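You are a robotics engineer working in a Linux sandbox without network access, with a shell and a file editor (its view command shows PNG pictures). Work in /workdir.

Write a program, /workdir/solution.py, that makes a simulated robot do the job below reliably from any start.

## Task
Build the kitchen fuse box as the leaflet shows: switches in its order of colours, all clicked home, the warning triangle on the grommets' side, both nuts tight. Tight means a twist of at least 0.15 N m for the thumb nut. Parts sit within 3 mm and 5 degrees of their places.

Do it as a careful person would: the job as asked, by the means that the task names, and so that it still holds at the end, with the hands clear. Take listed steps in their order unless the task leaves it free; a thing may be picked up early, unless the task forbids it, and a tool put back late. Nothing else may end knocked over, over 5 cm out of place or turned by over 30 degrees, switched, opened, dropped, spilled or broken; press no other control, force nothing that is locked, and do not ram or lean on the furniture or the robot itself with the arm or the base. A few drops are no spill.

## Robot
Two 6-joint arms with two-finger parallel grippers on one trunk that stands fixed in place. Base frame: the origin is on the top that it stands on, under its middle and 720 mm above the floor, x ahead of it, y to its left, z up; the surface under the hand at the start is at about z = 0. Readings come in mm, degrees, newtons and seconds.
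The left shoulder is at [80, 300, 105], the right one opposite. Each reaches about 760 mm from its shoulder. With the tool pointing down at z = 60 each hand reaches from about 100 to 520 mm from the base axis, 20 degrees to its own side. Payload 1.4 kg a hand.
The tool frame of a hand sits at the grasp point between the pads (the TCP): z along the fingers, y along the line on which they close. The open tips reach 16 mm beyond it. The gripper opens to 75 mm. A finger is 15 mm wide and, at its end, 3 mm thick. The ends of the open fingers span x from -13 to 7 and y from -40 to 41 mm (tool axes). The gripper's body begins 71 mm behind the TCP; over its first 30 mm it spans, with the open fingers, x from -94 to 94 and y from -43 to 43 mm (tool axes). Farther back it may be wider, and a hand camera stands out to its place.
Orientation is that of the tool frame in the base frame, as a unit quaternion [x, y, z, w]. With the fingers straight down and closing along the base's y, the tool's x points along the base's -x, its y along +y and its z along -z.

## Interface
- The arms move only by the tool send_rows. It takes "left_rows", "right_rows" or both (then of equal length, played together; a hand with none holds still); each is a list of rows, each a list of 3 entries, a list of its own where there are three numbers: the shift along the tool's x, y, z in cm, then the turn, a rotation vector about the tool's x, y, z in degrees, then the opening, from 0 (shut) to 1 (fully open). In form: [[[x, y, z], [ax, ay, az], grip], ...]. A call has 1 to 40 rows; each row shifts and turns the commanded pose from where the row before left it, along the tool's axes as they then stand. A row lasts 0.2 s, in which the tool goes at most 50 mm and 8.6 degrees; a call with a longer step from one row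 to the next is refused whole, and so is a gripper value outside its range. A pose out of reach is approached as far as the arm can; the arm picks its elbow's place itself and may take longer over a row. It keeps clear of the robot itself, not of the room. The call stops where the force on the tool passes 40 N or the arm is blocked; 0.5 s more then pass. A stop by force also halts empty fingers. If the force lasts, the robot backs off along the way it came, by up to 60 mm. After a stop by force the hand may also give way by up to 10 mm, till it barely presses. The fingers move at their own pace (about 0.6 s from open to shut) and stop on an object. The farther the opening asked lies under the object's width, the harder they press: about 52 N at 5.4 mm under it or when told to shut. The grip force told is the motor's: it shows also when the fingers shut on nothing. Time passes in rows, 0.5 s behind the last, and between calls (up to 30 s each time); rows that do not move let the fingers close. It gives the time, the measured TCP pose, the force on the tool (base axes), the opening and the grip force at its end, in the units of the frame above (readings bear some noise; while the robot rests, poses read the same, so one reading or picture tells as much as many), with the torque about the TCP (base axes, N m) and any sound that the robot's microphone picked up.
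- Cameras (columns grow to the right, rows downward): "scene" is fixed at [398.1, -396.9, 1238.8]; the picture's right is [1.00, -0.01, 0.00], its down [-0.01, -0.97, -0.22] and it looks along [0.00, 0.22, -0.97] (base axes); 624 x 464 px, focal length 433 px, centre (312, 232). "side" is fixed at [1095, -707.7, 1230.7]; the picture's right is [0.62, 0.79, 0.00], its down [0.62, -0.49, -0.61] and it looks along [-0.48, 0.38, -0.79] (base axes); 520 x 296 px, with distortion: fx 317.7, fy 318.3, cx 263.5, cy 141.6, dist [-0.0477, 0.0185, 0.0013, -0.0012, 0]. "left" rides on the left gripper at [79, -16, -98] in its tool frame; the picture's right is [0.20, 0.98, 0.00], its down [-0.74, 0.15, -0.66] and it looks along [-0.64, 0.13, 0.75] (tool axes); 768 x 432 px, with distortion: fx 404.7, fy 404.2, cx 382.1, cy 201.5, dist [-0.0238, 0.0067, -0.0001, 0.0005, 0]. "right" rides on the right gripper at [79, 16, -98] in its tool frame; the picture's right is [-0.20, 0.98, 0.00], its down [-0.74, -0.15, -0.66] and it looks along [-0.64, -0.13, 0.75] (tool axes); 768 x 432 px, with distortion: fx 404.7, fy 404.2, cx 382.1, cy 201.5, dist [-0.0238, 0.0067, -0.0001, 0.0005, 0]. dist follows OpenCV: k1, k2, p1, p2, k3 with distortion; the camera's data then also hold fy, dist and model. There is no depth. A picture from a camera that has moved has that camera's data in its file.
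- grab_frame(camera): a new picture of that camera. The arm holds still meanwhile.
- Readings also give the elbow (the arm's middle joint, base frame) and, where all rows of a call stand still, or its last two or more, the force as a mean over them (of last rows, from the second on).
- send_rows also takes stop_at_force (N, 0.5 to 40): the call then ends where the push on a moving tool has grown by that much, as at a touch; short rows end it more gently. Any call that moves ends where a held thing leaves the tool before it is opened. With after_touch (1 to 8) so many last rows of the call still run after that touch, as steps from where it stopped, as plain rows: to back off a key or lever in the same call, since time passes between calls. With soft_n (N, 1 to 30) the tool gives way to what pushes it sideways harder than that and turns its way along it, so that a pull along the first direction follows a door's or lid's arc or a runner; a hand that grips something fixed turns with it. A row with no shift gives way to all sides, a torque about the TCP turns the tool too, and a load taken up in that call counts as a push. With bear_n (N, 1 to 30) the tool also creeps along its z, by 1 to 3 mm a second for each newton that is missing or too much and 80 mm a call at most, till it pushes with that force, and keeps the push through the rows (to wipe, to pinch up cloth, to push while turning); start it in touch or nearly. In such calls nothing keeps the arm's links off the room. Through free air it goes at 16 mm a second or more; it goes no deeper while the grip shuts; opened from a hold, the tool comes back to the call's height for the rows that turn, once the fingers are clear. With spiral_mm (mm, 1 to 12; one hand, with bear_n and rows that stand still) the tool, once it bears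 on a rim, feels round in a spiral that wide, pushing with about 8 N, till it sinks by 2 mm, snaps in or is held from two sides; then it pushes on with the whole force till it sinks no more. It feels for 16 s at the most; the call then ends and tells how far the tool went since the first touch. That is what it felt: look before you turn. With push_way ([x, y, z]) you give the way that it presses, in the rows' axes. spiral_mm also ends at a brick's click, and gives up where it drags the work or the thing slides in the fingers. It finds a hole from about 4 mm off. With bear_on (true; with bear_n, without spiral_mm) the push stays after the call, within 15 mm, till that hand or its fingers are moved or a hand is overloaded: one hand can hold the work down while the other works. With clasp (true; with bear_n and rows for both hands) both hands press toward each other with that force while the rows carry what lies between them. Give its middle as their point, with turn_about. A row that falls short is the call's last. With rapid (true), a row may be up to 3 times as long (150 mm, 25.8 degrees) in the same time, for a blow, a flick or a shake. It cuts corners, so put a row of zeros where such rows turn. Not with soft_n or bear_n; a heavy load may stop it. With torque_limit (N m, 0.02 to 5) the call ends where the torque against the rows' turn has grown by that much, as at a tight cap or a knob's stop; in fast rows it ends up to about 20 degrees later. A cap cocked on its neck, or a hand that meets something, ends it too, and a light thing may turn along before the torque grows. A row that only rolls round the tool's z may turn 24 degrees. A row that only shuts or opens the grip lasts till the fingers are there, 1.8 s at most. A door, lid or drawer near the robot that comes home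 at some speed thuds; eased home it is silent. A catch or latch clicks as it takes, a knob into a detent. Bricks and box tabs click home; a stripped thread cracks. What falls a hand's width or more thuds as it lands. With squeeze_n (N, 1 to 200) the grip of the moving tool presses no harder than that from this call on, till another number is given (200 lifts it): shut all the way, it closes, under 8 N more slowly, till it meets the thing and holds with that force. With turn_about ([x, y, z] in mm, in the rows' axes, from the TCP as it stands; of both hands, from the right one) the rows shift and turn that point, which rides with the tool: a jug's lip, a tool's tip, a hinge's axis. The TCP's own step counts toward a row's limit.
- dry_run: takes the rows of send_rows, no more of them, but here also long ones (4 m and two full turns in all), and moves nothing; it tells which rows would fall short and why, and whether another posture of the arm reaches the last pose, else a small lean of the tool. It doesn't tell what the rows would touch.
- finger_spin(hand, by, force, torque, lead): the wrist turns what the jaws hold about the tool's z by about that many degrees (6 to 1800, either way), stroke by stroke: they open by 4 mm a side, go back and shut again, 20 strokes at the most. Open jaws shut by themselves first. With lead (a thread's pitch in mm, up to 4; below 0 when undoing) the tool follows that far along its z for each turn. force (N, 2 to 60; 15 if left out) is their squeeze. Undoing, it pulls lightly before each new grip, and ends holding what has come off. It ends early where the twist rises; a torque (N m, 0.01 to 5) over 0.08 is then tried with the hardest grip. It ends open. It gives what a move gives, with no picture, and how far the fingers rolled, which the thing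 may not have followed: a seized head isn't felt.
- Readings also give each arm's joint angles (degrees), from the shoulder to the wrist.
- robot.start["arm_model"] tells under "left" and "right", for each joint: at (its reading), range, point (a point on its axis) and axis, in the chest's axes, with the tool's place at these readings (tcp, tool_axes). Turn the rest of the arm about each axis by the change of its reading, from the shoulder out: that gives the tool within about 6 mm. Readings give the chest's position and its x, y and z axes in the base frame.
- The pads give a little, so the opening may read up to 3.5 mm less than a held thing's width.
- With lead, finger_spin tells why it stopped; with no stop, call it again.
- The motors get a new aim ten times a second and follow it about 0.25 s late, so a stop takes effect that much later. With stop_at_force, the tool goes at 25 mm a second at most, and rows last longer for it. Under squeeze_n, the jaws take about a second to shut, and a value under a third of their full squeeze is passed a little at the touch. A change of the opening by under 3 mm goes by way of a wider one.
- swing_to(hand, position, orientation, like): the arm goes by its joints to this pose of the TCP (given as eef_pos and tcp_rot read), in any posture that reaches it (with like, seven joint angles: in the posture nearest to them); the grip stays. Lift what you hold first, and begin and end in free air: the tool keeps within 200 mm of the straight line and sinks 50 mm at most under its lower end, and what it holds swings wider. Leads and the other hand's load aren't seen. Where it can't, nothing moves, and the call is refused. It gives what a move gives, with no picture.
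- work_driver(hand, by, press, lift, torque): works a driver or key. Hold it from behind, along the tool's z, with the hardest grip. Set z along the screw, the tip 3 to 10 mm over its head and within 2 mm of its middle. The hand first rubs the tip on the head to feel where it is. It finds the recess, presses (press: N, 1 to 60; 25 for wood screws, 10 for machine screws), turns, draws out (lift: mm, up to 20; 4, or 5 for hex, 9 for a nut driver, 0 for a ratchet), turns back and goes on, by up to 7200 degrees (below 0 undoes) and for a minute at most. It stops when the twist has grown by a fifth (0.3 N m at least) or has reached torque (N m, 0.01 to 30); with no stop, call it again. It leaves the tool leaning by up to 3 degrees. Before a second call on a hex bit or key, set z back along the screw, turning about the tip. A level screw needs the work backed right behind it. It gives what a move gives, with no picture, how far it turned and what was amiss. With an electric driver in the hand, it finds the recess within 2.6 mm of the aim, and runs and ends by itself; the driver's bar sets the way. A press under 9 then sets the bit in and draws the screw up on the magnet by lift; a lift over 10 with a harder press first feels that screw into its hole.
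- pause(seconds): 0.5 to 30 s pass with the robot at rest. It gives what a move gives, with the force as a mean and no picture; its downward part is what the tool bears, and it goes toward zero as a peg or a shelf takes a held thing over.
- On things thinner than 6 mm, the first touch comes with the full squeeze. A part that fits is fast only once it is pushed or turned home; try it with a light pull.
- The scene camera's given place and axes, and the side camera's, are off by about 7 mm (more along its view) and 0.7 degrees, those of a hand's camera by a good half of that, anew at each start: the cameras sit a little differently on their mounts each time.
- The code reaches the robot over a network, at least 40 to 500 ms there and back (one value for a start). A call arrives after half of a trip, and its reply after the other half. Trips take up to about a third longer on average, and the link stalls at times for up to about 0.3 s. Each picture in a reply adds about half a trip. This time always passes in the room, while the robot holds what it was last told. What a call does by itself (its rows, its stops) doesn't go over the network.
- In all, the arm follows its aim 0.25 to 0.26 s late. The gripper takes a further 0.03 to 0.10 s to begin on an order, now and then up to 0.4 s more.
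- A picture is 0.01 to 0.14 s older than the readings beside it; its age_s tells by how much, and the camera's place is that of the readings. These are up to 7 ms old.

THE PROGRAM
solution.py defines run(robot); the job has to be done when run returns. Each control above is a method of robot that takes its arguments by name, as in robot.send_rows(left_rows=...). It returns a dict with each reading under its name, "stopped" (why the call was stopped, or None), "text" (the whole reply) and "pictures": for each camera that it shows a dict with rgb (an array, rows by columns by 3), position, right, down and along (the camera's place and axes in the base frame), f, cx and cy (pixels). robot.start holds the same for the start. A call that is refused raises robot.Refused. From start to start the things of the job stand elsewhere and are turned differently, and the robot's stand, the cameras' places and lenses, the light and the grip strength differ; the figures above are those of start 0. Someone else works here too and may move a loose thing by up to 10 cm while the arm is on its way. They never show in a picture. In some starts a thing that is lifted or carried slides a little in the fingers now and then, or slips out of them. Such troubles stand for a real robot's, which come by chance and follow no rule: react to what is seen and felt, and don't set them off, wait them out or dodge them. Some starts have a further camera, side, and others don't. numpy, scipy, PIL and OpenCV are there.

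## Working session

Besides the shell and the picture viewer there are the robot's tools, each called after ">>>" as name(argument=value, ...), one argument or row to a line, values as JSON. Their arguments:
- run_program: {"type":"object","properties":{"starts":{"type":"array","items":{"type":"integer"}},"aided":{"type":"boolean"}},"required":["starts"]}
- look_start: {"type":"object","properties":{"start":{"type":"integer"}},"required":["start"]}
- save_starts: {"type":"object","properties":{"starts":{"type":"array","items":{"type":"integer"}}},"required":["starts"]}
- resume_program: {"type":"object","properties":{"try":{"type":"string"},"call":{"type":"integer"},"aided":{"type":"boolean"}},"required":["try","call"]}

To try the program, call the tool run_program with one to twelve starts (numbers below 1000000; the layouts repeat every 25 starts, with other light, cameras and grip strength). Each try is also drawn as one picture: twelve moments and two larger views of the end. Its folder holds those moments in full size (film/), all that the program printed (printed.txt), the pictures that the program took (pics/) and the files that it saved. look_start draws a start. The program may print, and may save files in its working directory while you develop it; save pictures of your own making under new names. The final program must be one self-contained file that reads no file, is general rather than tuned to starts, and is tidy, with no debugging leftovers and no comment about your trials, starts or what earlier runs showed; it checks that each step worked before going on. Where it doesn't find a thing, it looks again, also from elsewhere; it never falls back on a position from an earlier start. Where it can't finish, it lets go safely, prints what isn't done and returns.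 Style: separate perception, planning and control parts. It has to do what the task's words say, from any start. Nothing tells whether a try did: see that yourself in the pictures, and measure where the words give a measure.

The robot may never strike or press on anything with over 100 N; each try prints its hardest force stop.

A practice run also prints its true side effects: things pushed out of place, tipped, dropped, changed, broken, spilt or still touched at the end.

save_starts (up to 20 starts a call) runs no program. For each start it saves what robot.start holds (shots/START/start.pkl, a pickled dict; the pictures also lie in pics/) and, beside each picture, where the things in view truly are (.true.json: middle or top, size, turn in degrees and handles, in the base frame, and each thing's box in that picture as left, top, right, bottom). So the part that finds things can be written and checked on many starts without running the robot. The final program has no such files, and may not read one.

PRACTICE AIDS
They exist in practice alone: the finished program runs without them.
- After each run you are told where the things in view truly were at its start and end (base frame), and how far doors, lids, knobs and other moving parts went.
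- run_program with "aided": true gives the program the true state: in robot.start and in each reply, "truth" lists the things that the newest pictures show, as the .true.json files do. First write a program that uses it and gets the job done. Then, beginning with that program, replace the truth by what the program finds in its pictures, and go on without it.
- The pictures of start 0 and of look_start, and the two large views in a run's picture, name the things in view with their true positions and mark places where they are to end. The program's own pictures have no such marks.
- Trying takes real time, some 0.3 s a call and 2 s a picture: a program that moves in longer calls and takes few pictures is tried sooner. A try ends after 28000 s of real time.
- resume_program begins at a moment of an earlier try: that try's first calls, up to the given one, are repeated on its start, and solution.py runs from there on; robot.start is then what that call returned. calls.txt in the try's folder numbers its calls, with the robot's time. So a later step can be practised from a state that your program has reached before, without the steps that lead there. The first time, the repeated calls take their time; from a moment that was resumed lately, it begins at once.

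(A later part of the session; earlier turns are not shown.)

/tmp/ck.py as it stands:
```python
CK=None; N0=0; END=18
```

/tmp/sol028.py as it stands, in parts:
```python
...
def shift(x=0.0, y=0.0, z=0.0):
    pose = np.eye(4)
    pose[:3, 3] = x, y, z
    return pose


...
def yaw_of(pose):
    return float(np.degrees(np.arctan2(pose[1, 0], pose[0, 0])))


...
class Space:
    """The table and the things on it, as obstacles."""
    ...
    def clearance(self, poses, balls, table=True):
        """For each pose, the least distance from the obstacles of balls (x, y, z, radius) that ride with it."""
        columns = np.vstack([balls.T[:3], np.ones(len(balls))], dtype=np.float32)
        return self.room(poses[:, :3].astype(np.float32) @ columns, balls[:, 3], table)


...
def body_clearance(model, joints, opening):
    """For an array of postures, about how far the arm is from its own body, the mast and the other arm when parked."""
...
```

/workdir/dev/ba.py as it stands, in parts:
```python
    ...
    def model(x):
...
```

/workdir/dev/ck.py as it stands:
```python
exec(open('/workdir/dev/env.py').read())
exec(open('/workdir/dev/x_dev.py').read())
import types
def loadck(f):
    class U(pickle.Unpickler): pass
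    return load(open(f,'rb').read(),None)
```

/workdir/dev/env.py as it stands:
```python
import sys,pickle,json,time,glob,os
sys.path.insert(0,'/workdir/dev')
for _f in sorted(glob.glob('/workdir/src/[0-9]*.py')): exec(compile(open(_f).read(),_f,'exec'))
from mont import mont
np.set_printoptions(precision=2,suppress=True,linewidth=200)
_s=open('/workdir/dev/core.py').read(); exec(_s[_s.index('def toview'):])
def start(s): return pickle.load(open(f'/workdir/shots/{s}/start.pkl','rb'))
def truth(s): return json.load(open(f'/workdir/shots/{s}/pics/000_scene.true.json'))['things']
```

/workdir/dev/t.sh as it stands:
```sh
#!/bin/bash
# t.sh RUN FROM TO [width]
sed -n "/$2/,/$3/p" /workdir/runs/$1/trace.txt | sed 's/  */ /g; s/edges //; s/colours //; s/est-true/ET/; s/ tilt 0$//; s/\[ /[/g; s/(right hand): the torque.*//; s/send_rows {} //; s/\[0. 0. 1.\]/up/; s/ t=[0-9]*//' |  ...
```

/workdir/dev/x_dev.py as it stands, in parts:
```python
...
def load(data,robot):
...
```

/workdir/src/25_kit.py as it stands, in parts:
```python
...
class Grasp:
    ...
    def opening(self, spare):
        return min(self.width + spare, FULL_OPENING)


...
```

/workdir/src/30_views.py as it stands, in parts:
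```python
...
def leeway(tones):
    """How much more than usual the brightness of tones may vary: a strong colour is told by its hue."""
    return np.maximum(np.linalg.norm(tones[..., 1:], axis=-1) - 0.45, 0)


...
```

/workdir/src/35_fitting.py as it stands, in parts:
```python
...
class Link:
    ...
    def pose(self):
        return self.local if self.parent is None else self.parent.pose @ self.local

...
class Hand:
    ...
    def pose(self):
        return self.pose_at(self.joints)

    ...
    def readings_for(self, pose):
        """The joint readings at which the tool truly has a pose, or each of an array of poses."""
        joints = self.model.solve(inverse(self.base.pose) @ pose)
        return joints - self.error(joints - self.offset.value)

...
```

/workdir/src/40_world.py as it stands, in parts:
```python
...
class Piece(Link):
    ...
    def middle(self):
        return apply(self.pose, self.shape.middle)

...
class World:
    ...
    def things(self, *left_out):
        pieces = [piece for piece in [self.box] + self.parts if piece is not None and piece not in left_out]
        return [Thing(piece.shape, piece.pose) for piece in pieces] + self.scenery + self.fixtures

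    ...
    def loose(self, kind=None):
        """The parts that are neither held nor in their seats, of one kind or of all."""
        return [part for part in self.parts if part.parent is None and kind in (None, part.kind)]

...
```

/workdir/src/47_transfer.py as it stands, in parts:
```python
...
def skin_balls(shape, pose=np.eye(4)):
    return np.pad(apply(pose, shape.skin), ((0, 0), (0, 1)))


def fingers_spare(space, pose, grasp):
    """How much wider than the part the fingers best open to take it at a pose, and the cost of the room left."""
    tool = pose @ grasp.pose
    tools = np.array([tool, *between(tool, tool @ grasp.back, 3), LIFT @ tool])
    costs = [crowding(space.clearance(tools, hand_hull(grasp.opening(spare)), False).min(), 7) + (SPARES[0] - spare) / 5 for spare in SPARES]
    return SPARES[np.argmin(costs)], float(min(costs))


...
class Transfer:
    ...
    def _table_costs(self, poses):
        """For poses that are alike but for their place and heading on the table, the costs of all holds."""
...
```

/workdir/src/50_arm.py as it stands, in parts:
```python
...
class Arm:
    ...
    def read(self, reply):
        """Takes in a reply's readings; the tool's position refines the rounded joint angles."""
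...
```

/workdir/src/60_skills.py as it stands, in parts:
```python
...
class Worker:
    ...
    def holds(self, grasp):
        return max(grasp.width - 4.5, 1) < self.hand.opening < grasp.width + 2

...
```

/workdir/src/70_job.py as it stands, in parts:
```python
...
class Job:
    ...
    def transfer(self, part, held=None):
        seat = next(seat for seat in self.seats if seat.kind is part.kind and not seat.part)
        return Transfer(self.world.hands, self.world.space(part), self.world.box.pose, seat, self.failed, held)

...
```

View /workdir/view/a.png

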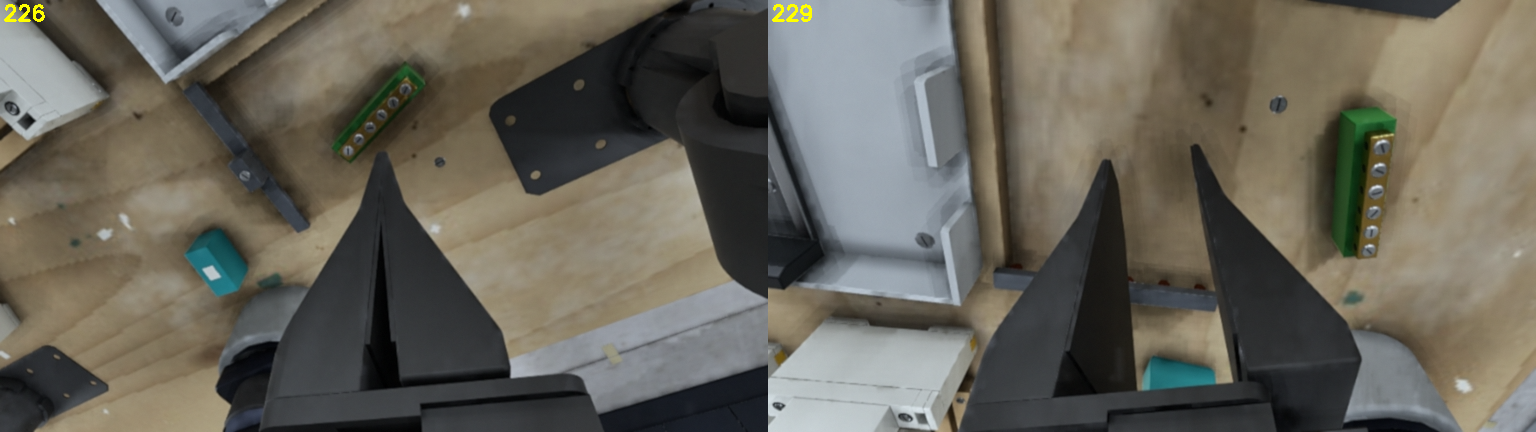

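```bash
cd /workdir; export OMP_NUM_THREADS=1 OPENBLAS_NUM_THREADS=1; cat > /tmp/a.py <<'E'
exec(open('/workdir/dev/ck.py').read())
job=loadck('runs/029_start5/ck_1_223.bin'); w=job.world
seat=job.seats[1]; p=w.loose(seat.kind)[0]
print(w.hands[1].model.limits, w.hands[1].model.base)
print(p.pose, yaw_of(p.pose))
p.local=shift(41-p.middle[0],-134-p.middle[1])@p.local
T=job.transfer(p)
c=T._table_costs(p.pose[None])[0]; print(np.isfinite(c).sum())
h=w.hands[1]
for g in seat.kind.grasps:
    t=p.pose@g.pose
    if t[2,2]>-0.5: continue
    j=h.readings_for(t); 
    if h.model.leeway(j)>0: print(g.width,round(g.slant),j,h.model.leeway(j).round(),body_clearance(h.model,j[None],g.opening(13)))
E
python /tmp/a.py
```

```text
[[-148.  173.]
 [ -88.  118.]
 [   2.  175.]
 [ -88.   88.]
 [   2.  178.]
 [-118.  118.]] [  59.9 -300.1    0. ]
[[  -0.3    -0.95   -0.    129.57]
 [   0.95   -0.3     0.   -145.88]
 [  -0.     -0.      1.      0.37]
 [   0.      0.      0.      1.  ]] 107.31557494769284
0
14 0 [ 99.5   -9.26 137.38  51.62  87.89  -9.46] 36.0 [-5.41]
14 11 [ 98.07 -21.79 145.22  45.34  86.22 -10.69] 30.0 [-24.95]
14 11 [100.49   2.58 129.61  58.88  89.11  -8.41] 29.0 [-36.86]
14 22 [ 95.94 -35.31 152.99  40.26  83.82 -12.17] 22.0 [-38.32]
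14 22 [101.19  13.87 122.02  66.23  90.02  -7.48] 22.0 [-64.32]
14 33 [ 92.55 -50.32 160.47  37.17  80.16 -14.08] 15.0 [-26.36]
14 33 [101.69  24.71 114.73  73.76  90.72  -6.62] 14.0 [-50.06]
14 45 [ 86.01 -69.17 167.91  37.82  73.35 -17.07] 7.0 [-27.]
14 45 [102.07  36.06 107.24  81.98  91.3   -5.74] 6.0 [-50.85]
14 55 [ 75.65 -87.74 172.99  43.66  62.83 -21.18] 0.0 [-27.]
14 0 [ 98.75 -14.04 141.08  52.74  87.89 -10.22] 34.0 [-17.72]
14 11 [ 96.97 -27.25 148.19  47.89  86.01 -11.77] 27.0 [-43.36]
14 11 [ 99.93  -1.7  133.94  58.84  89.22  -8.96] 29.0 [-16.85]
14 22 [ 94.17 -41.63 155.09  44.63  83.16 -13.82] 20.0 [-50.44]
14 22 [100.76   9.98 126.92  65.23  90.19  -7.88] 23.0 [-44.38]
14 33 [ 89.36 -57.43 161.5   43.88  78.46 -16.82] 13.0 [-27.46]
14 33 [101.34  21.12 120.14  71.94  90.92  -6.92] 16.0 [-63.31]
14 45 [ 78.69 -76.78 167.41  47.65  68.4  -22.76] 8.0 [-27.]
14 45 [101.77  32.74 113.16  79.4   91.52  -5.95] 9.0 [-55.1]
14 33 [ 36.95 -75.86 170.96  72.36  57.15 111.48] 4.0 [-43.32]
14 0 [100.12  -4.69 133.44  50.97  87.89  -8.84] 37.0 [-25.36]
14 11 [ 98.95 -16.63 141.95  43.4   86.39  -9.82] 33.0 [-5.69]
14 11 [100.96   6.72 125.06  59.27  89.01  -7.95] 29.0 [-56.87]
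14 22 [ 97.27 -29.31 150.47  36.66  84.32 -10.93] 25.0 [-20.79]
14 22 [101.56  17.71 116.89  67.51  89.88  -7.13] 20.0 [-54.04]
14 33 [ 94.76 -43.17 158.88  31.35  81.36 -12.19] 16.0 [-17.27]
14 33 [102.    28.33 109.05  75.8   90.54  -6.36] 12.0 [-53.95]
14 45 [ 90.38 -60.5  167.64  28.65  76.37 -13.81] 7.0 [-27.]
14 45 [102.34  39.5  101.    84.77  91.11  -5.55] 3.0 [-56.89]
60 0 [112.94 -20.29 145.69  54.34  87.86 -86.02] 29.0 [-4.93]
60 11 [100.8  -20.39 144.55  56.8   76.72 -98.28] 20.0 [-1.8]
60 11 [124.04 -16.11 145.85  53.36  98.64 -74.64] 29.0 [-9.49]
60 22 [  89.06  -16.34  142.49   60.98   66.72 -111.22] 7.0 [-0.44]
60 22 [133.18  -8.55 145.02  53.75 107.82 -64.08] 30.0 [-14.78]
60 33 [140.12   1.37 143.22  55.14 115.31 -54.18] 32.0 [-14.64]
60 45 [145.91  14.15 139.8   58.42 121.53 -43.37] 27.0 [-6.16]
60 55 [148.7   25.11 136.58  62.11 125.83 -35.03] 24.0 [-3.41]
60 0 [ 83.44 -16.69 143.46  53.07  87.95  64.47] 32.0 [-1.45]
60 11 [ 94.43 -20.78 144.82  53.39  98.96  75.25] 30.0 [-3.79]
60 11 [ 74.39  -9.58 141.26  54.38  78.5   54.93] 34.0 [-0.83]
60 22 [106.53 -20.89 145.21  55.39 110.28  87.56] 30.0 [-7.97]
60 22 [ 67.43  -0.49 138.33  56.82  70.9   46.3 ] 31.0 [-0.87]
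60 33 [118.34 -16.56 144.57  59.49 120.54 101.5 ] 16.0 [-13.76]
60 33 [ 62.32   9.77 134.78  60.29  64.85  38.29] 28.0 [-0.53]
60 45 [ 58.13  21.96 129.91  65.52  59.88  29.64] 22.0 [3.49]
60 55 [ 56.12  31.99 125.99  70.46  56.45  22.91] 18.0 [3.83]
```

```bash
cd /workdir; for s in 0 2 4; do grep -E "=== seat|wall" runs/029_start$s/trace.txt | cut -c1-100 | awk 'NR%3==1'; tail -1 runs/029_start$s/trace.txt; done; head -c 1500 runs/029_start0/calls.txt; cat runs/029_start0/printed.txt | head
```

```text
  [81 t=277] surveyed, missing [] wall 710 robot 185
[213 t=597] === seat 2 cable grommet wall 1280 robot 429
[296 t=792] === seat 5 surge protector base wall 1592 robot 604
[433 t=1127] === seat 8 blue breaker wall 2142 robot 885
[549 t=1435] === seat 11 green breaker wall 2625 robot 1152
[684 t=1746] === seat 14 fuse box cover wall 3041 robot 1438
[1114 t=2713] === seat 17 clear window wall 4219 robot 2403
[1141 t=2783] wall 4289 robot 2457
  [75 t=237] surveyed, missing [] wall 629 robot 169
[164 t=452] === seat 2 cable grommet wall 1067 robot 331
[268 t=717] === seat 5 surge protector base wall 1505 robot 559
[402 t=1030] === seat 8 blue breaker wall 2073 robot 829
[488 t=1249] === seat 11 green breaker wall 2459 robot 1023
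[707 t=1732] === seat 14 fuse box cover wall 3118 robot 1487
[1135 t=2735] === seat 17 clear window wall 4377 robot 2490
[1159 t=2796] wall 4439 robot 2536
  [94 t=310] surveyed, missing ['comb holder'] wall 649 robot 223
  [197 t=686] surveyed, missing [] wall 1485 robot 462
  [289 t=932] surveyed, missing [] wall 1942 robot 655
[378 t=1211] === seat 5 surge protector base wall 2420 robot 899
[519 t=1600] === seat 8 blue breaker wall 2907 robot 1224
[612 t=1861] === seat 11 green breaker wall 3288 robot 1419
[737 t=2199] === seat 14 fuse box cover wall 3728 robot 1722
[1180 t=3245] === seat 17 clear window wall 4863 robot 2742
[1214 t=3335] wall 4968 robot 2834
1 1.5 s swing_to
2 2.4 s swing_to
3 6.6 s send_rows
4 7.5 s swing_to
5 11.5 s send_rows
6 12.4 s swing_to
7 12.5 s grab_frame
8 14.9 s send_rows
9 21.6 s send_rows
10 22.5 s swing_to
11 22.7 s grab_frame
12 28.1 s send_rows
13 29.0 s swing_to
14 29.1 s grab_frame
15 37.0 s send_rows
16 37.9 s swing_to
17 38.0 s grab_frame
18 47.4 s send_rows
19 48.7 s send_rows
20 49.6 s swing_to
21 50.9 s send_rows
22 57.4 s send_rows
23 58.2 s swing_to
24 58.4 s grab_frame
25 65.0 s send_rows
26 65.9 s swing_to
27 66.0 s grab_frame
28 70.8 s send_rows
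29 71.7 s swing_to
30 71.9 s grab_frame
31 77.8 s send_rows
32 78.7 s swing_to
33 78.8 s grab_frame
34 79.4 s grab_frame
35 85.0 s send_rows
36 85.8 s swing_to
37 86.0 s grab_frame
38 108.4 s send_rows
39 109.2 s swing_to
40 109.4 s grab_frame
41 128.2 s send_rows
42 129.1 s swing_to
43 129.4 s grab_frame
44 137.4 s send_rows
45 138.3 s swing_to
46 138.4 s grab_frame
47 145.6 s send_rows
48 146.5 s swing_to
49 146.6 s grab_frame
50 153.7 s send_rows
51 154.6 s swing_to
52 154.7 s grab_frame
53 166.2 s send_rows
54 167.0 s swing_to
55 167.2 s grab_frame
56 175.0 s send_rows
57 175.9 s swing_to
58 176.1 s grab_frame
59 187.9 s send_rows
60 188.8 s swing_to
61 189.0 s grab_frame
62 199.7 s send_rows
63 200.6 s swing_to
64 200.8 s grab_frame
65 210.7 s send_rows
66 211.6 s swing_to
67 217.6 s send_rows
68 218.5 s swing_to
69 218.7 s grab_frame
70 232.6 s send_rows
71 233.4 s swing_to
72 233.6 s grab_frame
73 244.4 s send_rows
74 245.2 s swing_to
7done 18 retries 0|The fuse box is built.|[1141 t=2783] wall 4289 robot 2457|
```

```bash
cd /workdir; export OMP_NUM_THREADS=1 OPENBLAS_NUM_THREADS=1; for d in runs/028_* runs/029_*; do echo $d; grep -B3 "not seen where" $d/trace.txt | grep -E "FORGET|ADD|Trying" | cut -c1-130; done
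```

```text
runs/028_start0
    [259 t=762] FORGET blue neutral bar [ 140. -121.   11.] 1.66
    [259 t=762] ADD blue neutral bar [ 142. -121.   11.] [0. 0. 1.] 1.06 est-true [-0.3 -2.5 -0.9] yaw -0.5 tilt 0
Trying again, as the blue neutral bar is not seen where it was.
Trying again, as the green earth bar is not seen where it was.
    [370 t=1026] FORGET green earth bar [188.  82.  11.] 0.83
Trying again, as the green earth bar is not seen where it was.
runs/028_start1
    [100 t=318] FORGET blue neutral bar [221. -14.  11.] 1.59
    [100 t=318] ADD blue neutral bar [220.  -8.  11.] [0. 0. 1.] 1.27 est-true [-4.4  2.3 -0.9] yaw 0.1 tilt 0
Trying again, as the blue neutral bar is not seen where it was.
runs/028_start2
    [107 t=319] FORGET blue neutral bar [140. -79.  11.] 1.57
    [107 t=319] ADD blue neutral bar [201. -58.  11.] [0. 0. 1.] 1.13 est-true [-0.   0.  -0.9] yaw 0.5 tilt 0
Trying again, as the blue neutral bar is not seen where it was.
Trying again, as the green earth bar is not seen where it was.
Trying again, as the green earth bar is not seen where it was.
Trying again, as the green earth bar is not seen where it was.
    [297 t=769] FORGET green earth bar [ 189. -560.   11.] 0.67
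Trying again, as the green earth bar is not seen where it was.
runs/028_start6
runs/029_start0
runs/029_start10
    [173 t=559] FORGET cable grommet [ 346. -588.   10.] 1.30
Trying again, as the cable grommet is not seen where it was.
runs/029_start11
runs/029_start12
runs/029_start19
    [192 t=730] FORGET green earth bar [150. 678.  11.] 1.39
    [192 t=730] ADD green earth bar [101. 728.  11.] [0. 0. 1.] 1.37 est-true [-8.6  0.3 -0.8] yaw 0.3 tilt 0
    [192 t=730] ADD comb holder [270. 487.   6.] [0. 0. 1.] 1.25 
Trying again, as the green earth bar is not seen where it was.
runs/029_start2
runs/029_start20
Trying again, as the green breaker is not seen where it was.
    [1095 t=2889] FORGET green breaker [242. 397.  40.] 1.14
    [1095 t=2889] FORGET comb holder [229. 427.   6.] 1.01
    [1095 t=2889] ADD green breaker [255. 406.  40.] [0. 0. 1.] 1.10 est-true [11.9 -0.4 -8.2] yaw -1.3 tilt 11
Trying again, as the green breaker is not seen where it was.
Trying again, as the green breaker is not seen where it was.
    [1104 t=2930] FORGET green breaker [247. 407.  40.] 0.70
Trying again, as the green breaker is not seen where it was.
    [1177 t=3155] FORGET green breaker [260. 399.  40.] 0.73
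Trying again, as the green breaker is not seen where it was.
    [1252 t=3397] FORGET green breaker [255. 410.  40.] 0.74
Trying again, as the green breaker is not seen where it was.
runs/029_start3
    [124 t=419] FORGET blue neutral bar [365. 689.  11.] 1.47
    [124 t=419] ADD blue neutral bar [317. 707.  11.] [0. 0. 1.] 1.28 est-true [ 5.8 -6.1 -0.8] yaw -0.4 tilt 0
Trying again, as the blue neutral bar is not seen where it was.
runs/029_start4
    [100 t=333] FORGET blue neutral bar [ 134. -166.   11.] 1.19
Trying again, as the blue neutral bar is not seen where it was.
runs/029_start5
    [229 t=732] FORGET green earth bar [ 128. -146.   11.] 1.25
    [229 t=732] ADD green earth bar [  41. -134.   11.] [0. 0. 1.] 1.33 est-true [ 3.4  3.2 -0.9] yaw -0.6 tilt 0
Trying again, as the green earth bar is not seen where it was.
runs/029_start6
Trying again, as the thumb nut is not seen where it was.
runs/029_start8
```

```bash
cd /workdir; dev/t.sh 029_start10 "=== seat 17" "Stopped" 170 | head -50
```

```text
[984] === seat 17 clear window wall 4275 robot 2355
 [984] take clear window [227. -419. 10.] right slant 0 width 10.2 at [-0. 0. 24.5]
 [987] fit fuse box cover 0.50 of 100, 1.00 [0.28 0.2 0.12 0.09 -0.02 0.06] ET [-3.2 0.6 -0.2] yaw 0.0
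 [987] fit clear window 0.90 of 284, 1.00 [0.07 -0.12 0.6 -0.21 -0.12 0.05] ET [-2.2 0.3 1.6] yaw 0.6
 [990] fit fuse box cover 0.86 of 12, 1.00 [-0.21 0.22 0.1 -0.02 0.05 -0.06] BAD ET [-3.2 0.6 -0.2] yaw 0.0
 [990] fit clear window 0.79 of 124, 1.00 [-0.67 0.5 0.78 0.53 0.11 -0.13] ET [-2.6 0.3 1.8] yaw 0.5
 settled 0.53 [990] off F [0.7, 0.2, -0.6] w 23.4 
 settled 0.55 [992] off F [-1.7, -0.2, -0.3] w 23.4 
 [993] width 11.0
 [993] insert
 [997] fit fuse box cover 0.84 of 95, 0.95 [-0.17 -0.21 -0.17 -0.05 0.02 0.05] ET [-3.2 0.6 -0.2] yaw 0.0
 [997] fit clear window 0.46 of 103, 0.77 [0.93 0.15 -0.18 -1.53 -0.04 0.53] ET [-2.1 -0.1 2.4] yaw 0.7
 [999] fit fuse box cover 0.82 of 97, 0.96 [0.13 0.06 0.16 0.01 0.02 -0.03] ET [-3.2 0.6 -0.2] yaw 0.0
 [999] fit clear window 0.45 of 101, 0.76 [-1.14 0.27 3.13 -0.55 1.53 0.52] ET [-1.8 1.3 5.2] yaw 0.5 tilt 1
 settled 0.91 [1001] off [-0.06 -0. 10.08 -0.64 -0.18 0.12] F [-1.0, 0.9, -1.3] w 10.9 
 push 4 [1003] off [0.69 -0.49 8.79 0.73 0.04 -0.16] F [-3.4, -0.5, 2.3] w 10.9 
 push 8 [1004] off [1.15 -1.33 8.28 0.36 -0.16 -0.14] F [-3.4, -0.7, 7.1] w 10.9 
 [1006] fit fuse box cover 0.82 of 97, 0.93 [-0.19 -0.52 -0.21 -0.09 0.02 0.09] ET [-3.2 0.6 -0.2] yaw 0.0
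 [1006] fit clear window 0.47 of 104, 0.77 [-2.21 0.08 2.7 0.62 0.67 0.66] ET [-2.5 3. 7.5] yaw 1.6 tilt 3
 [1008] fit fuse box cover 0.80 of 98, 0.93 [0.57 0.62 -0. 0.13 -0.07 -0.09] ET [-3.2 0.6 -0.2] yaw 0.0
 [1008] fit clear window 0.49 of 105, 0.76 [-0.25 0.07 0.17 0.19 -0.06 0.4 ] ET [-1.9 2.3 7.1] yaw 2.5 tilt 2
 settled 1.76 [1018] off [-0.88 0.18 11.23 -0.08 0.18 0.43] F [-2.6, -0.3, 0.0] w 10.9 
 push 4 [1020] off [-0.75 -0.52 11.6 0.81 0.38 0.2 ] F [-3.5, -0.3, 1.6] w 10.9 
 push 8 [1021] off [-0.38 -0.73 11.14 0.53 0.19 0.2 ] F [-1.5, 0.0, 7.0] w 10.9 
 [1023] fit fuse box cover 0.82 of 98, 0.95 [0.09 -0.55 -0.21 -0.09 -0.02 0.08] ET [-3.2 0.6 -0.2] yaw 0.0
 [1023] fit clear window 0.47 of 104, 0.77 [-0.21 0.21 0.07 0.56 -0.15 0.11] ET [-2.2 3.9 7.6] yaw 2.5 tilt 2
 [1025] fit fuse box cover 0.81 of 96, 0.95 [0.41 0.43 -0.21 0.05 -0.01 -0.08] ET [-3.2 0.6 -0.2] yaw 0.0
 [1025] fit clear window 0.46 of 104, 0.76 [0.16 0.2 -0. 0.58 -0.03 0.02] ET [-1.6 3.3 7.1] yaw 2.4 tilt 2
 settled 4.29 [1035] off [-1.35 0.07 10.96 0.15 0.41 0.8 ] F [-1.7, -0.8, 0.4] w 10.9 
 push 4 [1037] off [-0.48 -0.08 10.82 0.39 0.45 0.48] F [-3.4, -1.7, 1.9] w 10.9 
 push 8 [1038] off [-0.41 -0.56 10.46 0.24 0.34 0.44] F [-2.7, -0.9, 5.7] w 10.9 
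 [1040] fit fuse box cover 0.82 of 98, 0.95 [-0.52 -0.43 -0.18 -0.07 0.06 0.1 ] ET [-3.2 0.6 -0.2] yaw 0.0
 [1040] fit clear window 0.42 of 104, 0.77 [0.04 0.2 -0.09 0.54 -0.2 0.12] ET [-1.7 3.4 7.9] yaw 2.7 tilt 2
 [1042] fit fuse box cover 0.83 of 97, 0.95 [-0.21 -0.07 -0.02 -0.01 0.01 0.04] ET [-3.2 0.6 -0.2] yaw 0.0
 [1042] fit clear window 0.38 of 104, 0.77 [-1.47 0.45 -0.94 0.14 -1.3 -0.38] ET [-1.6 5.5 6.2] yaw 2.1 tilt 2
 settled 1.81 [1052] off [-1.7 0.12 10.85 -0.19 -0.47 -0.02] F [-1.1, -0.1, -0.3] w 10.9 
 push 4 [1054] off [-1.32 -0. 10.56 0.9 0.26 0.14] F [-1.9, -0.6, 2.2] w 10.9 
 push 8 [1055] off [-0.55 0.01 9.83 0.69 -0.01 0.12] F [-2.0, -0.9, 5.0] w 10.9 
 [1057] fit fuse box cover 0.82 of 97, 0.94 [0.66 -0.03 -0.04 -0. -0.1 -0.05] ET [-3.2 0.6 -0.2] yaw 0.0
 [1057] fit clear window 0.44 of 104, 0.77 [0.28 0.03 1.08 0.37 0.84 0.25] ET [-1.6 3.8 8.1] yaw 2.6
 [1059] fit fuse box cover 0.83 of 98, 0.95 [0.19 -0.2 -0.08 -0.02 -0.04 0.03] ET [-3.2 0.6 -0.2] yaw 0.0
 [1059] fit clear window 0.39 of 105, 0.77 [-0.35 0.12 -0.71 0.32 -0.74 -0.24] ET [-1.4 4.5 7.1] yaw 2.0 tilt 1
 settled 2.55 [1069] off [-0.67 0.09 10.69 -0.18 0.11 0.08] F [-3.1, 0.2, -0.5] w 10.9 
 push 4 [1071] off [0.46 0.34 10.75 0.98 0.33 -0.09] F [-2.9, 0.4, 1.3] w 10.9 
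 push 8 [1072] off [0.16 -0.05 10.29 0.78 0.15 0.06] F [-1.3, -0.4, 6.3] w 10.9 
 [1074] fit fuse box cover 0.81 of 98, 0.96 [-0.07 0.17 -0. 0.02 0.02 -0.02] ET [-3.2 0.6 -0.2] yaw 0.0
 [1074] fit clear window 0.41 of 105, 0.77 [-0.67 0.29 0.93 0.5 0.38 0.33] ET [-1.6 5.4 8.2] yaw 2.5 tilt 1
 [1076] fit fuse box cover 0.82 of 98, 0.97 [0.03 0.39 0.04 0.07 -0. 0.02] ET [-3.2 0.6 -0.2] yaw 0.0
 [1076] fit clear window 0.36 of 106, 0.78 [0.18 0.28 -0.38 0.65 -0.25 0.17] ET [-1.2 5.4 7.4] yaw 2.3 tilt 2
 settled 1.21 [1082] off [-0.8 0.99 10.82 0.38 0.17 0.04] F [-1.8, 0.4, 2.0] w 10.9 
```

```bash
cd /workdir; export OMP_NUM_THREADS=1 OPENBLAS_NUM_THREADS=1; cat > /tmp/a.py <<'E'
exec(open('/workdir/dev/ck.py').read())
rng=np.random.default_rng(0); tot=bad=0; t0=time.time()
for f in sorted(glob.glob('runs/029_*/ck_0_*.bin')):
    job=loadck(f); w=job.world
    for p in [q for s in job.seats[:3] for q in w.loose(s.kind)]:
        base=p.local.copy(); T=job.transfer(p); B=[]; n=0
        sp=Space(w.things(p))
        for k in range(40):
            a=rng.uniform(0,6.28); r=rng.uniform(50,100); pose=shift(r*np.cos(a),r*np.sin(a))@base
            if sp.clearance(pose[None],skin_balls(p.shape),False)[0]<10: continue
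            n+=1; c=T._table_costs(pose[None])[0]+T.own
            ok=False
            for i in np.argsort(c)[:40]:
                if np.isinf(c[i]): break
                if np.isfinite(fingers_spare(T.space,pose,T.holds[i][1])[1]): ok=True; break
            if not ok: B.append(tuple(pose[:2,3].round().astype(int).tolist())+(int(np.isfinite(c).any()),))
        tot+=n; bad+=len(B); print(f[5:17],p.kind.name[:8],base[:2,3].round(),n,B[:8])
print(tot,bad,time.time()-t0)
E
python /tmp/a.py
```

```text
029_start0/c blue neu [ 306. -390.] 30 []
029_start0/c green ea [521. 286.] 32 [(446, 331, 1), (586, 343, 1), (609, 243, 1), (614, 295, 1), (580, 366, 1), (513, 363, 1), (431, 320, 1), (605, 308, 1)]
029_start0/c cable gr [ 178. -251.] 13 [(129, -336, 0), (124, -259, 1), (150, -304, 1), (147, -310, 1)]
029_start0/c cable gr [ 189. -361.] 20 []
029_start10/ blue neu [432.   1.] 0 []
029_start10/ green ea [  93. -131.] 29 [(85, -40, 1), (47, -181, 0), (25, -167, 0), (24, -167, 0)]
029_start10/ cable gr [ 282. -603.] 35 []
029_start10/ cable gr [ 344. -586.] 23 [(430, -583, 1)]
029_start11/ blue neu [207. 282.] 15 [(133, 284, 0), (161, 324, 1), (127, 240, 1), (133, 252, 1)]
029_start11/ green ea [372. 577.] 26 [(362, 646, 1), (412, 655, 1), (408, 658, 1), (361, 655, 1), (373, 666, 1), (349, 665, 1), (349, 654, 1), (363, 645, 1)]
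029_start11/ cable gr [ 73. -77.] 30 []
029_start11/ cable gr [ 217. -247.] 30 [(123, -257, 0), (140, -290, 1)]
029_start12/ blue neu [337. 521.] 31 [(396, 578, 1), (379, 602, 1), (314, 608, 1), (329, 574, 1), (398, 554, 1), (372, 580, 1), (428, 528, 1), (321, 582, 1)]
029_start12/ green ea [169. 126.] 15 []
029_start12/ cable gr [ 372. -149.] 25 []
029_start12/ cable gr [ 200. -261.] 31 [(164, -188, 1), (148, -274, 0), (141, -254, 0), (138, -296, 0), (121, -284, 0)]
029_start19/ blue neu [ 79. 495.] 35 []
029_start19/ green ea [151. 678.] 30 []
029_start19/ cable gr [446. 304.] 3 []
029_start2/c blue neu [283. 250.] 20 []
029_start2/c green ea [ 153. -186.] 14 [(161, -283, 1)]
029_start2/c cable gr [ 192. -259.] 16 [(126, -245, 1), (141, -267, 1), (134, -255, 1), (137, -300, 0), (136, -270, 1), (143, -284, 1), (156, -312, 1)]
029_start2/c cable gr [ 198. -468.] 38 []
029_start20/ blue neu [ 71. 542.] 31 []
029_start20/ green ea [405. 647.] 32 [(503, 661, 1), (384, 717, 1), (415, 699, 1), (470, 713, 1), (365, 682, 1), (483, 678, 1), (417, 730, 1), (469, 697, 1)]
029_start20/ cable gr [229.  21.] 11 []
029_start20/ cable gr [ 162. -179.] 26 []
029_start3/c blue neu [365. 689.] 26 [(350, 741, 1), (413, 773, 1), (399, 752, 1), (445, 738, 1), (344, 743, 1), (347, 761, 1), (385, 739, 1), (391, 762, 1)]
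029_start3/c green ea [160. 298.] 4 []
029_start3/c cable gr [145. 177.] 25 [(86, 169, 0), (157, 248, 1), (63, 148, 1), (80, 167, 0), (127, 246, 1)]
029_start3/c cable gr [107.  44.] 31 []
029_start4/c blue neu [ 134. -164.] 28 [(134, -247, 1)]
029_start4/c green ea [235.  84.] 20 []
029_start4/c cable gr [186.  21.] 28 []
029_start4/c cable gr [ 140. -445.] 22 [(60, -431, 0), (124, -390, 1), (48, -439, 0)]
029_start5/c blue neu [397. 131.] 3 []
029_start5/c green ea [ 129. -146.] 20 [(36, -145, 0), (130, -219, 1), (144, -215, 1), (42, -137, 0), (73, -156, 0), (70, -68, 0), (38, -129, 0)]
029_start5/c cable gr [ 106. -413.] 16 [(123, -350, 0), (128, -329, 0), (129, -321, 0), (126, -354, 0)]
029_start5/c cable gr [ 159. -314.] 7 [(141, -217, 1), (168, -256, 1), (116, -359, 0), (121, -265, 0), (139, -228, 1), (162, -253, 1)]
029_start6/c blue neu [81. 44.] 21 [(28, 66, 0)]
029_start6/c green ea [161.  12.] 20 []
029_start6/c cable gr [ 175. -349.] 27 [(150, -278, 1), (127, -333, 0), (124, -351, 0), (171, -264, 1), (125, -284, 0), (138, -276, 0)]
029_start6/c cable gr [ 266. -354.] 12 []
029_start8/c blue neu [154. 298.] 15 [(138, 250, 1), (146, 231, 1), (130, 252, 1), (164, 245, 1), (131, 362, 0)]
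029_start8/c green ea [137. 480.] 33 []
029_start8/c cable gr [107. 185.] 20 [(116, 246, 1), (137, 239, 1), (145, 239, 1), (150, 240, 1)]
029_start8/c cable gr [219.  54.] 22 []
1041 139 54.68544554710388
```

```bash
cd /workdir; export OMP_NUM_THREADS=1 OPENBLAS_NUM_THREADS=1; cat > /tmp/a.py <<'E'
import pickle,glob,numpy as np,re
for d in sorted(glob.glob('runs/028_*')+glob.glob('runs/029_*')):
    L=pickle.load(open(d+'/log.pkl','rb')); last={}; tr=open(d+'/trace.txt').read()
    takes=[(int(a),b) for a,b in re.findall(r'\[(\d+) t=\d+\] width ([\d.]+)',tr)]
    names=[(int(a),b) for a,b in re.findall(r'\[(\d+) t=\d+\] take ([a-z ]+?) \[',tr)]
    first={}
    for n,_ in takes:
        nm=[b for a,b in names if a<n][-1]; first.setdefault(nm.split()[0],n)
    out=[]
    for m,a,o,n in L:
        if o=='refused' or m not in('grab_frame','start'): continue
        for t in o.get('truth') or []:
            k=t['name']; c=np.array(t['centre']); S=last.setdefault(k,[])
            if not any(np.linalg.norm(c-s)<4 for s in S):
                if len(S)>=(2 if k=='cable grommet' else 1) and (n or 0)<first.get(k.split()[0],1e9): out.append(f"{k} call {n} {S[-1].round()}->{c.round()} {min(np.linalg.norm(c-s) for s in S):.0f}")
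                S.append(c)
    print(d[5:],out[:5])
E
python /tmp/a.py
```

```text
028_start0 []
028_start1 []
028_start2 []
028_start6 []
029_start0 []
029_start10 []
029_start11 []
029_start12 []
029_start19 ['green earth bar call 192 [159. 676.  12.]->[110. 728.  12.] 71']
029_start2 []
029_start20 ['fuse box cover call 591 [ 430. -139.   34.]->[ 436. -139.   34.] 6']
029_start3 ['blue neutral bar call 124 [360. 695.  12.]->[311. 713.  12.] 52']
029_start4 ['blue neutral bar call 100 [ 139. -164.   12.]->[ 145. -215.   12.] 51']
029_start5 ['green earth bar call 229 [ 124. -148.   12.]->[  38. -137.   12.] 87']
029_start6 []
029_start8 []
```

```bash
cd /workdir; cat > /tmp/b.py <<'E'
import cv2,numpy as np
ims=[cv2.resize(cv2.imread(f'shots/{s}/pics/000_scene.png'),(520,387)) for s in (3,5,7,11,20,13)]
cv2.imwrite('view/a.png',np.vstack([np.hstack(ims[:3]),np.hstack(ims[3:])]))
E
python /tmp/b.py
```

```text
(no output)
```

View /workdir/view/a.png

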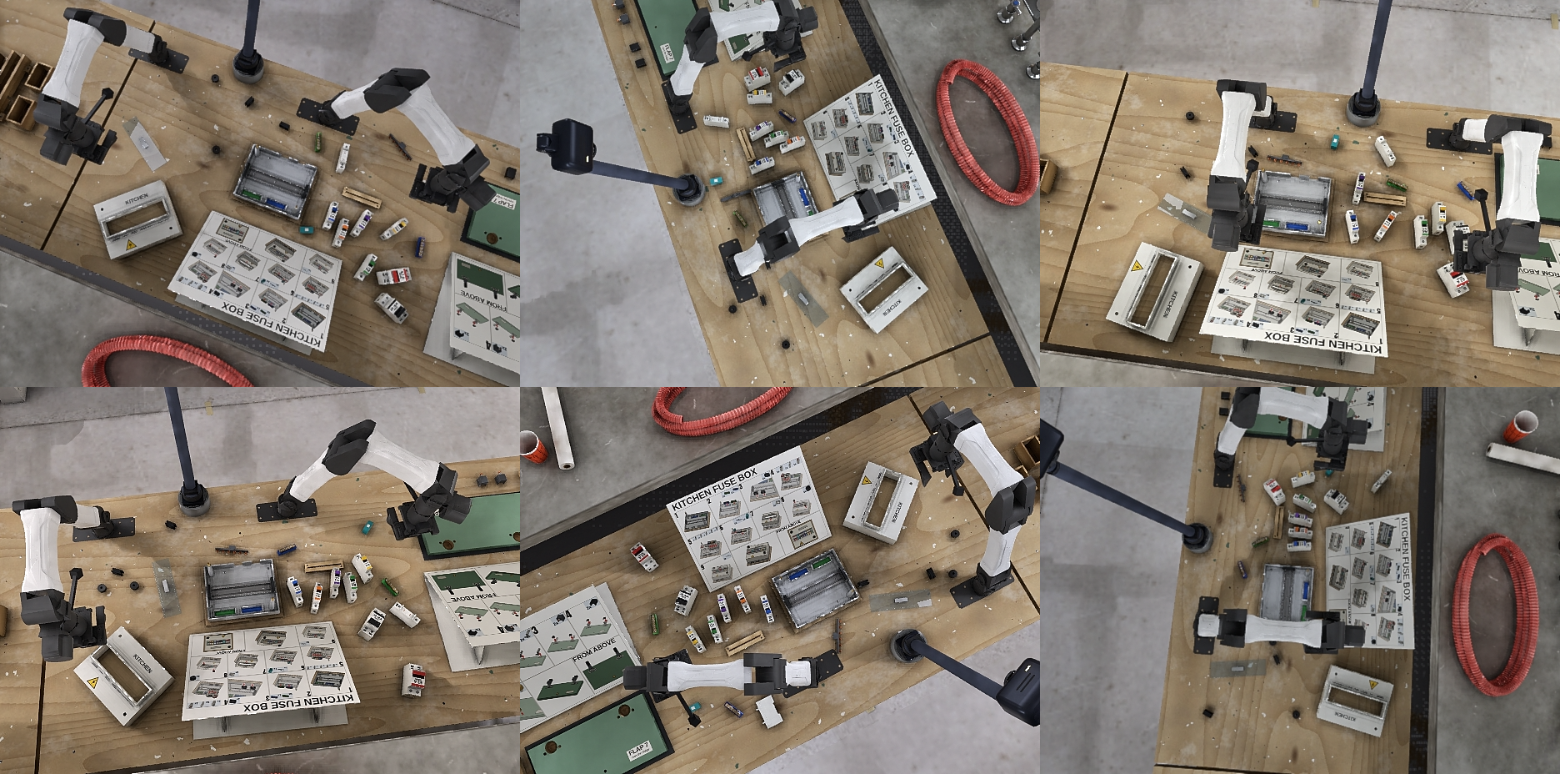

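```bash
cd /workdir; grep -n -E "Trying|===|take |set down|FORGET|ADD|thud|surve" runs/029_start20/trace.txt | sed 's/  */ /g' | cut -c1-150 | sed -n '38,150p'
```

```text
244:Trying again, as the cable grommet does not go in.
245: [411 t=1019] set down at [240. -80. 0.] [0. 0. 1.]
249: [423 t=1051] take cable grommet [239. -79. 10.] right slant 22 width 12.9 at [ 4.31 -0. 23.66]
259:Trying again, as the cable grommet is not seen in the fingers.
260: [440 t=1088] set down at [240. -80. 0.] [0. 0. 1.]
264: [452 t=1122] take cable grommet [240. -80. 10.] left slant 33 width 12.9 at [ 6.26 -0. 22.64]
280:[479 t=1184] === seat 4 red main switch wall 2449 robot 1012
281: [479 t=1184] take black leakage switch [423. 530. 40.] left slant 11 width 45 at [ 2.19 -0. 74.29]
283: [483 t=1212] ADD green breaker [305. 488. 40.] [0. 0. 1.] 1.16 est-true [ 1.5 -7.7 -1.2] yaw -0.4 tilt 0
288: [489 t=1230] set down at [140. 480. 0.] [0. 0. 1.]
292: [499 t=1252] take red main switch [605. 589. 40.] left slant 45 width 35.4 at [ 0. 8.13 48.13]
298: [512 t=1283] set down at [290. 0. 0.] [0. 0. 1.]
302: [523 t=1314] take red main switch [289. -0. 40.] left slant 11 width 45 at [ 2.19 -0. 74.29]
320:[552 t=1382] === seat 5 surge protector base wall 2744 robot 1185
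321: [552 t=1382] take surge protector base [ 17. 455. 8.] left slant 90 width 45.4 at [11.5 -0. 56.8]
327: [560 t=1407] set down at [240. -51.5 8.7] [1. 0. 0.]
331: [573 t=1441] take surge protector base [239. -80. 9.] right slant 45 width 45.4 at [11.8 -0. 65.63]
336:Trying again, as the fingers missed the surge protector base.
337: [588 t=1474] take surge protector base [239. -80. 8.] right slant 45 width 45.4 at [11.8 -0. 65.63]
343:Trying again, as stopped in row 3 (right hand): the force on the tool passed its limit at 40 N (the readings are from after the stop); the command
344: [600 t=1503] take surge protector base [240. -80. 8.] right slant 55 width 45.4 at [11.92 -0. 64.1 ]
353:Trying again, as the surge protector base has slid too far in the fingers.
354: [617 t=1556] set down at [240. -40. 0.] [0. 0. 1.]
358: [630 t=1591] take surge protector base [238. -45. 28.] left slant 0 width 45.4 at [ 2.5 0. 65.5]
361: [634 t=1603] FORGET thumb nut [ 126. -236. 9.] 0.68
365: [637 t=1613] FORGET thumb nut [ 232. -307. 9.] 0.74
379:[657 t=1656] === seat 6 black leakage switch wall 3145 robot 1403
380: [657 t=1656] survey 5 ['blue breaker', 'thumb nut']
382: [664 t=1674] ADD thumb nut [ 236. -311. 9.] [0. 0. 1.] 1.35 
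383: [664 t=1674] ADD thumb nut [ 131. -241. 9.] [0. 0. 1.] 1.17 
386: [673 t=1707] ADD blue breaker [287. 322. 40.] [0. 0. 1.] 1.16 est-true [ 0.8 -6.8 -1.2] yaw -0.8 tilt 0
388: [676 t=1728] surveyed, missing [] wall 3309 robot 1445
389: [676 t=1728] take black leakage switch [136. 478. 40.] left slant 0 width 45 at [-0. 0. 74.5]
405:[705 t=1811] === seat 7 purple breaker wall 3429 robot 1515
406: [705 t=1811] take purple breaker [350. 436. 40.] left slant 11 width 45 at [ 4.69 0. 74.29]
422:[738 t=1893] === seat 8 blue breaker wall 3559 robot 1586
423: [738 t=1893] take blue breaker [287. 322. 40.] left slant 0 width 45 at [-0. 0. 74.5]
439:[764 t=1961] === seat 9 yellow breaker wall 3658 robot 1644
440: [764 t=1961] take yellow breaker [304. 553. 40.] left slant 11 width 45 at [ 2.19 -0. 74.29]
446: [774 t=1999] set down at [140. 480. 0.] [0. 0. 1.]
450: [784 t=2023] take yellow breaker [139. 478. 40.] left slant 0 width 45 at [ 2.5 0. 74.5]
458:Trying again, as stopped in row 16 (left hand): the held thing left the tool; the commanded pose is now the measured one.
459: [798 t=2065] FORGET yellow breaker [229. 420. 128.] 1.39
460: [798 t=2065] survey 20 ['yellow breaker']
484: [865 t=2251] surveyed, missing ['yellow breaker'] wall 4012 robot 1871
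485:Trying again, as the yellow breaker is not to be found.
486: [865 t=2251] survey 20 ['yellow breaker']
510: [935 t=2453] surveyed, missing ['yellow breaker'] wall 4229 robot 2022
511:Trying again, as the yellow breaker is not to be found.
512: [935 t=2453] survey 20 ['yellow breaker']
514: [941 t=2471] ADD yellow breaker [186. 447. 40.] [0. 0. 1.] 0.98 est-true [-3.3 -8.2 -7.2] yaw 0.6 tilt 10
530: [981 t=2584] FORGET comb holder [250. 429. 5.] 1.32
531: [981 t=2584] FORGET yellow breaker [181. 450. 40.] 0.78
536: [993 t=2613] ADD yellow breaker [188. 443. 40.] [0. 0. 1.] 0.97 est-true [ -0.7 -12.2 -7.2] yaw -1.4 tilt 10
540: [1004 t=2643] surveyed, missing ['comb holder'] wall 4444 robot 2163
541: [1006 t=2653] take yellow breaker [186. 443. 40.] left slant 0 width 45 at [-0. 0. 74.5]
557:[1042 t=2740] === seat 10 orange breaker wall 4549 robot 2245
558: [1042 t=2740] take orange breaker [348. 375. 40.] left slant 0 width 45 at [ 2.5 0. 74.5]
574:[1068 t=2800] === seat 11 green breaker wall 4616 robot 2298
575: [1068 t=2800] take green breaker [306. 489. 40.] left slant 0 width 45 at [ 2.5 -0. 74.5]
577: [1072 t=2820] ADD comb holder [228. 416. 6.] [0. 0. 1.] 0.90 
582: [1078 t=2838] set down at [240. 400. 0.] [0. 0. 1.]
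586: [1088 t=2856] take green breaker [237. 397. 40.] left slant 11 width 45 at [ 0.31 0. 74.29]
588:Trying again, as the green breaker is not seen where it was.
589: [1092 t=2871] take green breaker [237. 397. 40.] left slant 11 width 45 at [ 0.31 0. 79.29]
591: [1095 t=2889] FORGET green breaker [242. 397. 40.] 1.14
592: [1095 t=2889] FORGET comb holder [229. 427. 6.] 1.01
593: [1095 t=2889] ADD green breaker [255. 406. 40.] [0. 0. 1.] 1.10 est-true [11.9 -0.4 -8.2] yaw -1.3 tilt 11
594:Trying again, as the green breaker is not seen where it was.
595: [1095 t=2889] take green breaker [256. 406. 40.] left slant 0 width 45 at [-0. 0. 74.5]
597:Trying again, as the green breaker is not seen where it was.
598: [1098 t=2901] take green breaker [256. 406. 40.] left slant 0 width 45 at [ 2.5 0. 74.5]
601: [1104 t=2930] FORGET green breaker [247. 407. 40.] 0.70
602:Trying again, as the green breaker is not seen where it was.
603: [1104 t=2930] survey 20 ['green breaker']
607: [1112 t=2955] ADD green breaker [260. 411. 40.] [0. 0. 1.] 0.89 est-true [ 4.7 -1.9 -7.2] yaw -4.7 tilt 10
627: [1172 t=3138] surveyed, missing ['comb holder'] wall 5006 robot 2561
628: [1174 t=3146] take green breaker [260. 399. 40.] left slant 33 width 45 at [-3.76 0. 77.64]
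630: [1177 t=3155] FORGET green breaker [260. 399. 40.] 0.73
631:Trying again, as the green breaker is not seen where it was.
632: [1177 t=3155] survey 20 ['green breaker']
635: [1184 t=3175] ADD green breaker [261. 405. 40.] [0. 0. 1.] 0.94 est-true [ 5.9 -7.6 -7.3] yaw 1.6 tilt 10
652: [1230 t=3309] FORGET green breaker [261. 402. 40.] 0.94
653: [1230 t=3309] ADD green breaker [255. 410. 40.] [0. 0. 1.] 0.94 est-true [ 0.4 -2.7 -7.2] yaw -9.6 tilt 10
658: [1244 t=3364] surveyed, missing ['comb holder'] wall 5250 robot 2718
659: [1246 t=3375] take green breaker [254. 411. 40.] left slant 0 width 45 at [-0. 0. 79.5]
662: [1252 t=3397] FORGET green breaker [255. 410. 40.] 0.74
663:Trying again, as the green breaker is not seen where it was.
664: [1252 t=3397] survey 20 ['green breaker']
685: [1282 t=3439] surveyed, missing ['green breaker', 'comb holder'] wall 6475 robot 2966
686:Trying again, as the green breaker is not to be found.
687: [1282 t=3439] survey 20 ['green breaker']
724: [1335 t=4335] surveyed, missing ['green breaker', 'comb holder'] wall 7252 robot 3209
725:Trying again, as the green breaker is not to be found.
726: [1335 t=4335] survey 20 ['green breaker']
729: [1342 t=4355] ADD green breaker [267. 411. 40.] [0. 0. 1.] 0.97 est-true [ 4.5 -6.3 -7.2] yaw -0.6 tilt 10
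748: [1366 t=4388] surveyed, missing ['comb holder'] wall 8214 robot 3465
749: [1366 t=4388] take green breaker [267. 405. 40.] left slant 11 width 45 at [ 2.19 -0. 74.29]
751:Trying again, as the arm fell short.
752: [1368 t=4854] take green breaker [267. 405. 40.] left slant 11 width 17.4 at [-0. -2.19 51.29]
754:Trying again, as the arm fell short.
755: [1370 t=4869] take green breaker [267. 405. 40.] left slant 22 width 45 at [-1.81 0. 73.66]
757:Trying again, as the arm fell short.
758: [1372 t=4881] take green breaker [267. 405. 40.] left slant 33 width 45 at [ 3.76 0. 77.64]
760:Trying again, as the arm fell short.
761: [1374 t=4899] take green breaker [267. 405. 40.] left slant 11 width 17.4 at [-0. 7.81 73.29]
763:Trying again, as the arm fell short.
```

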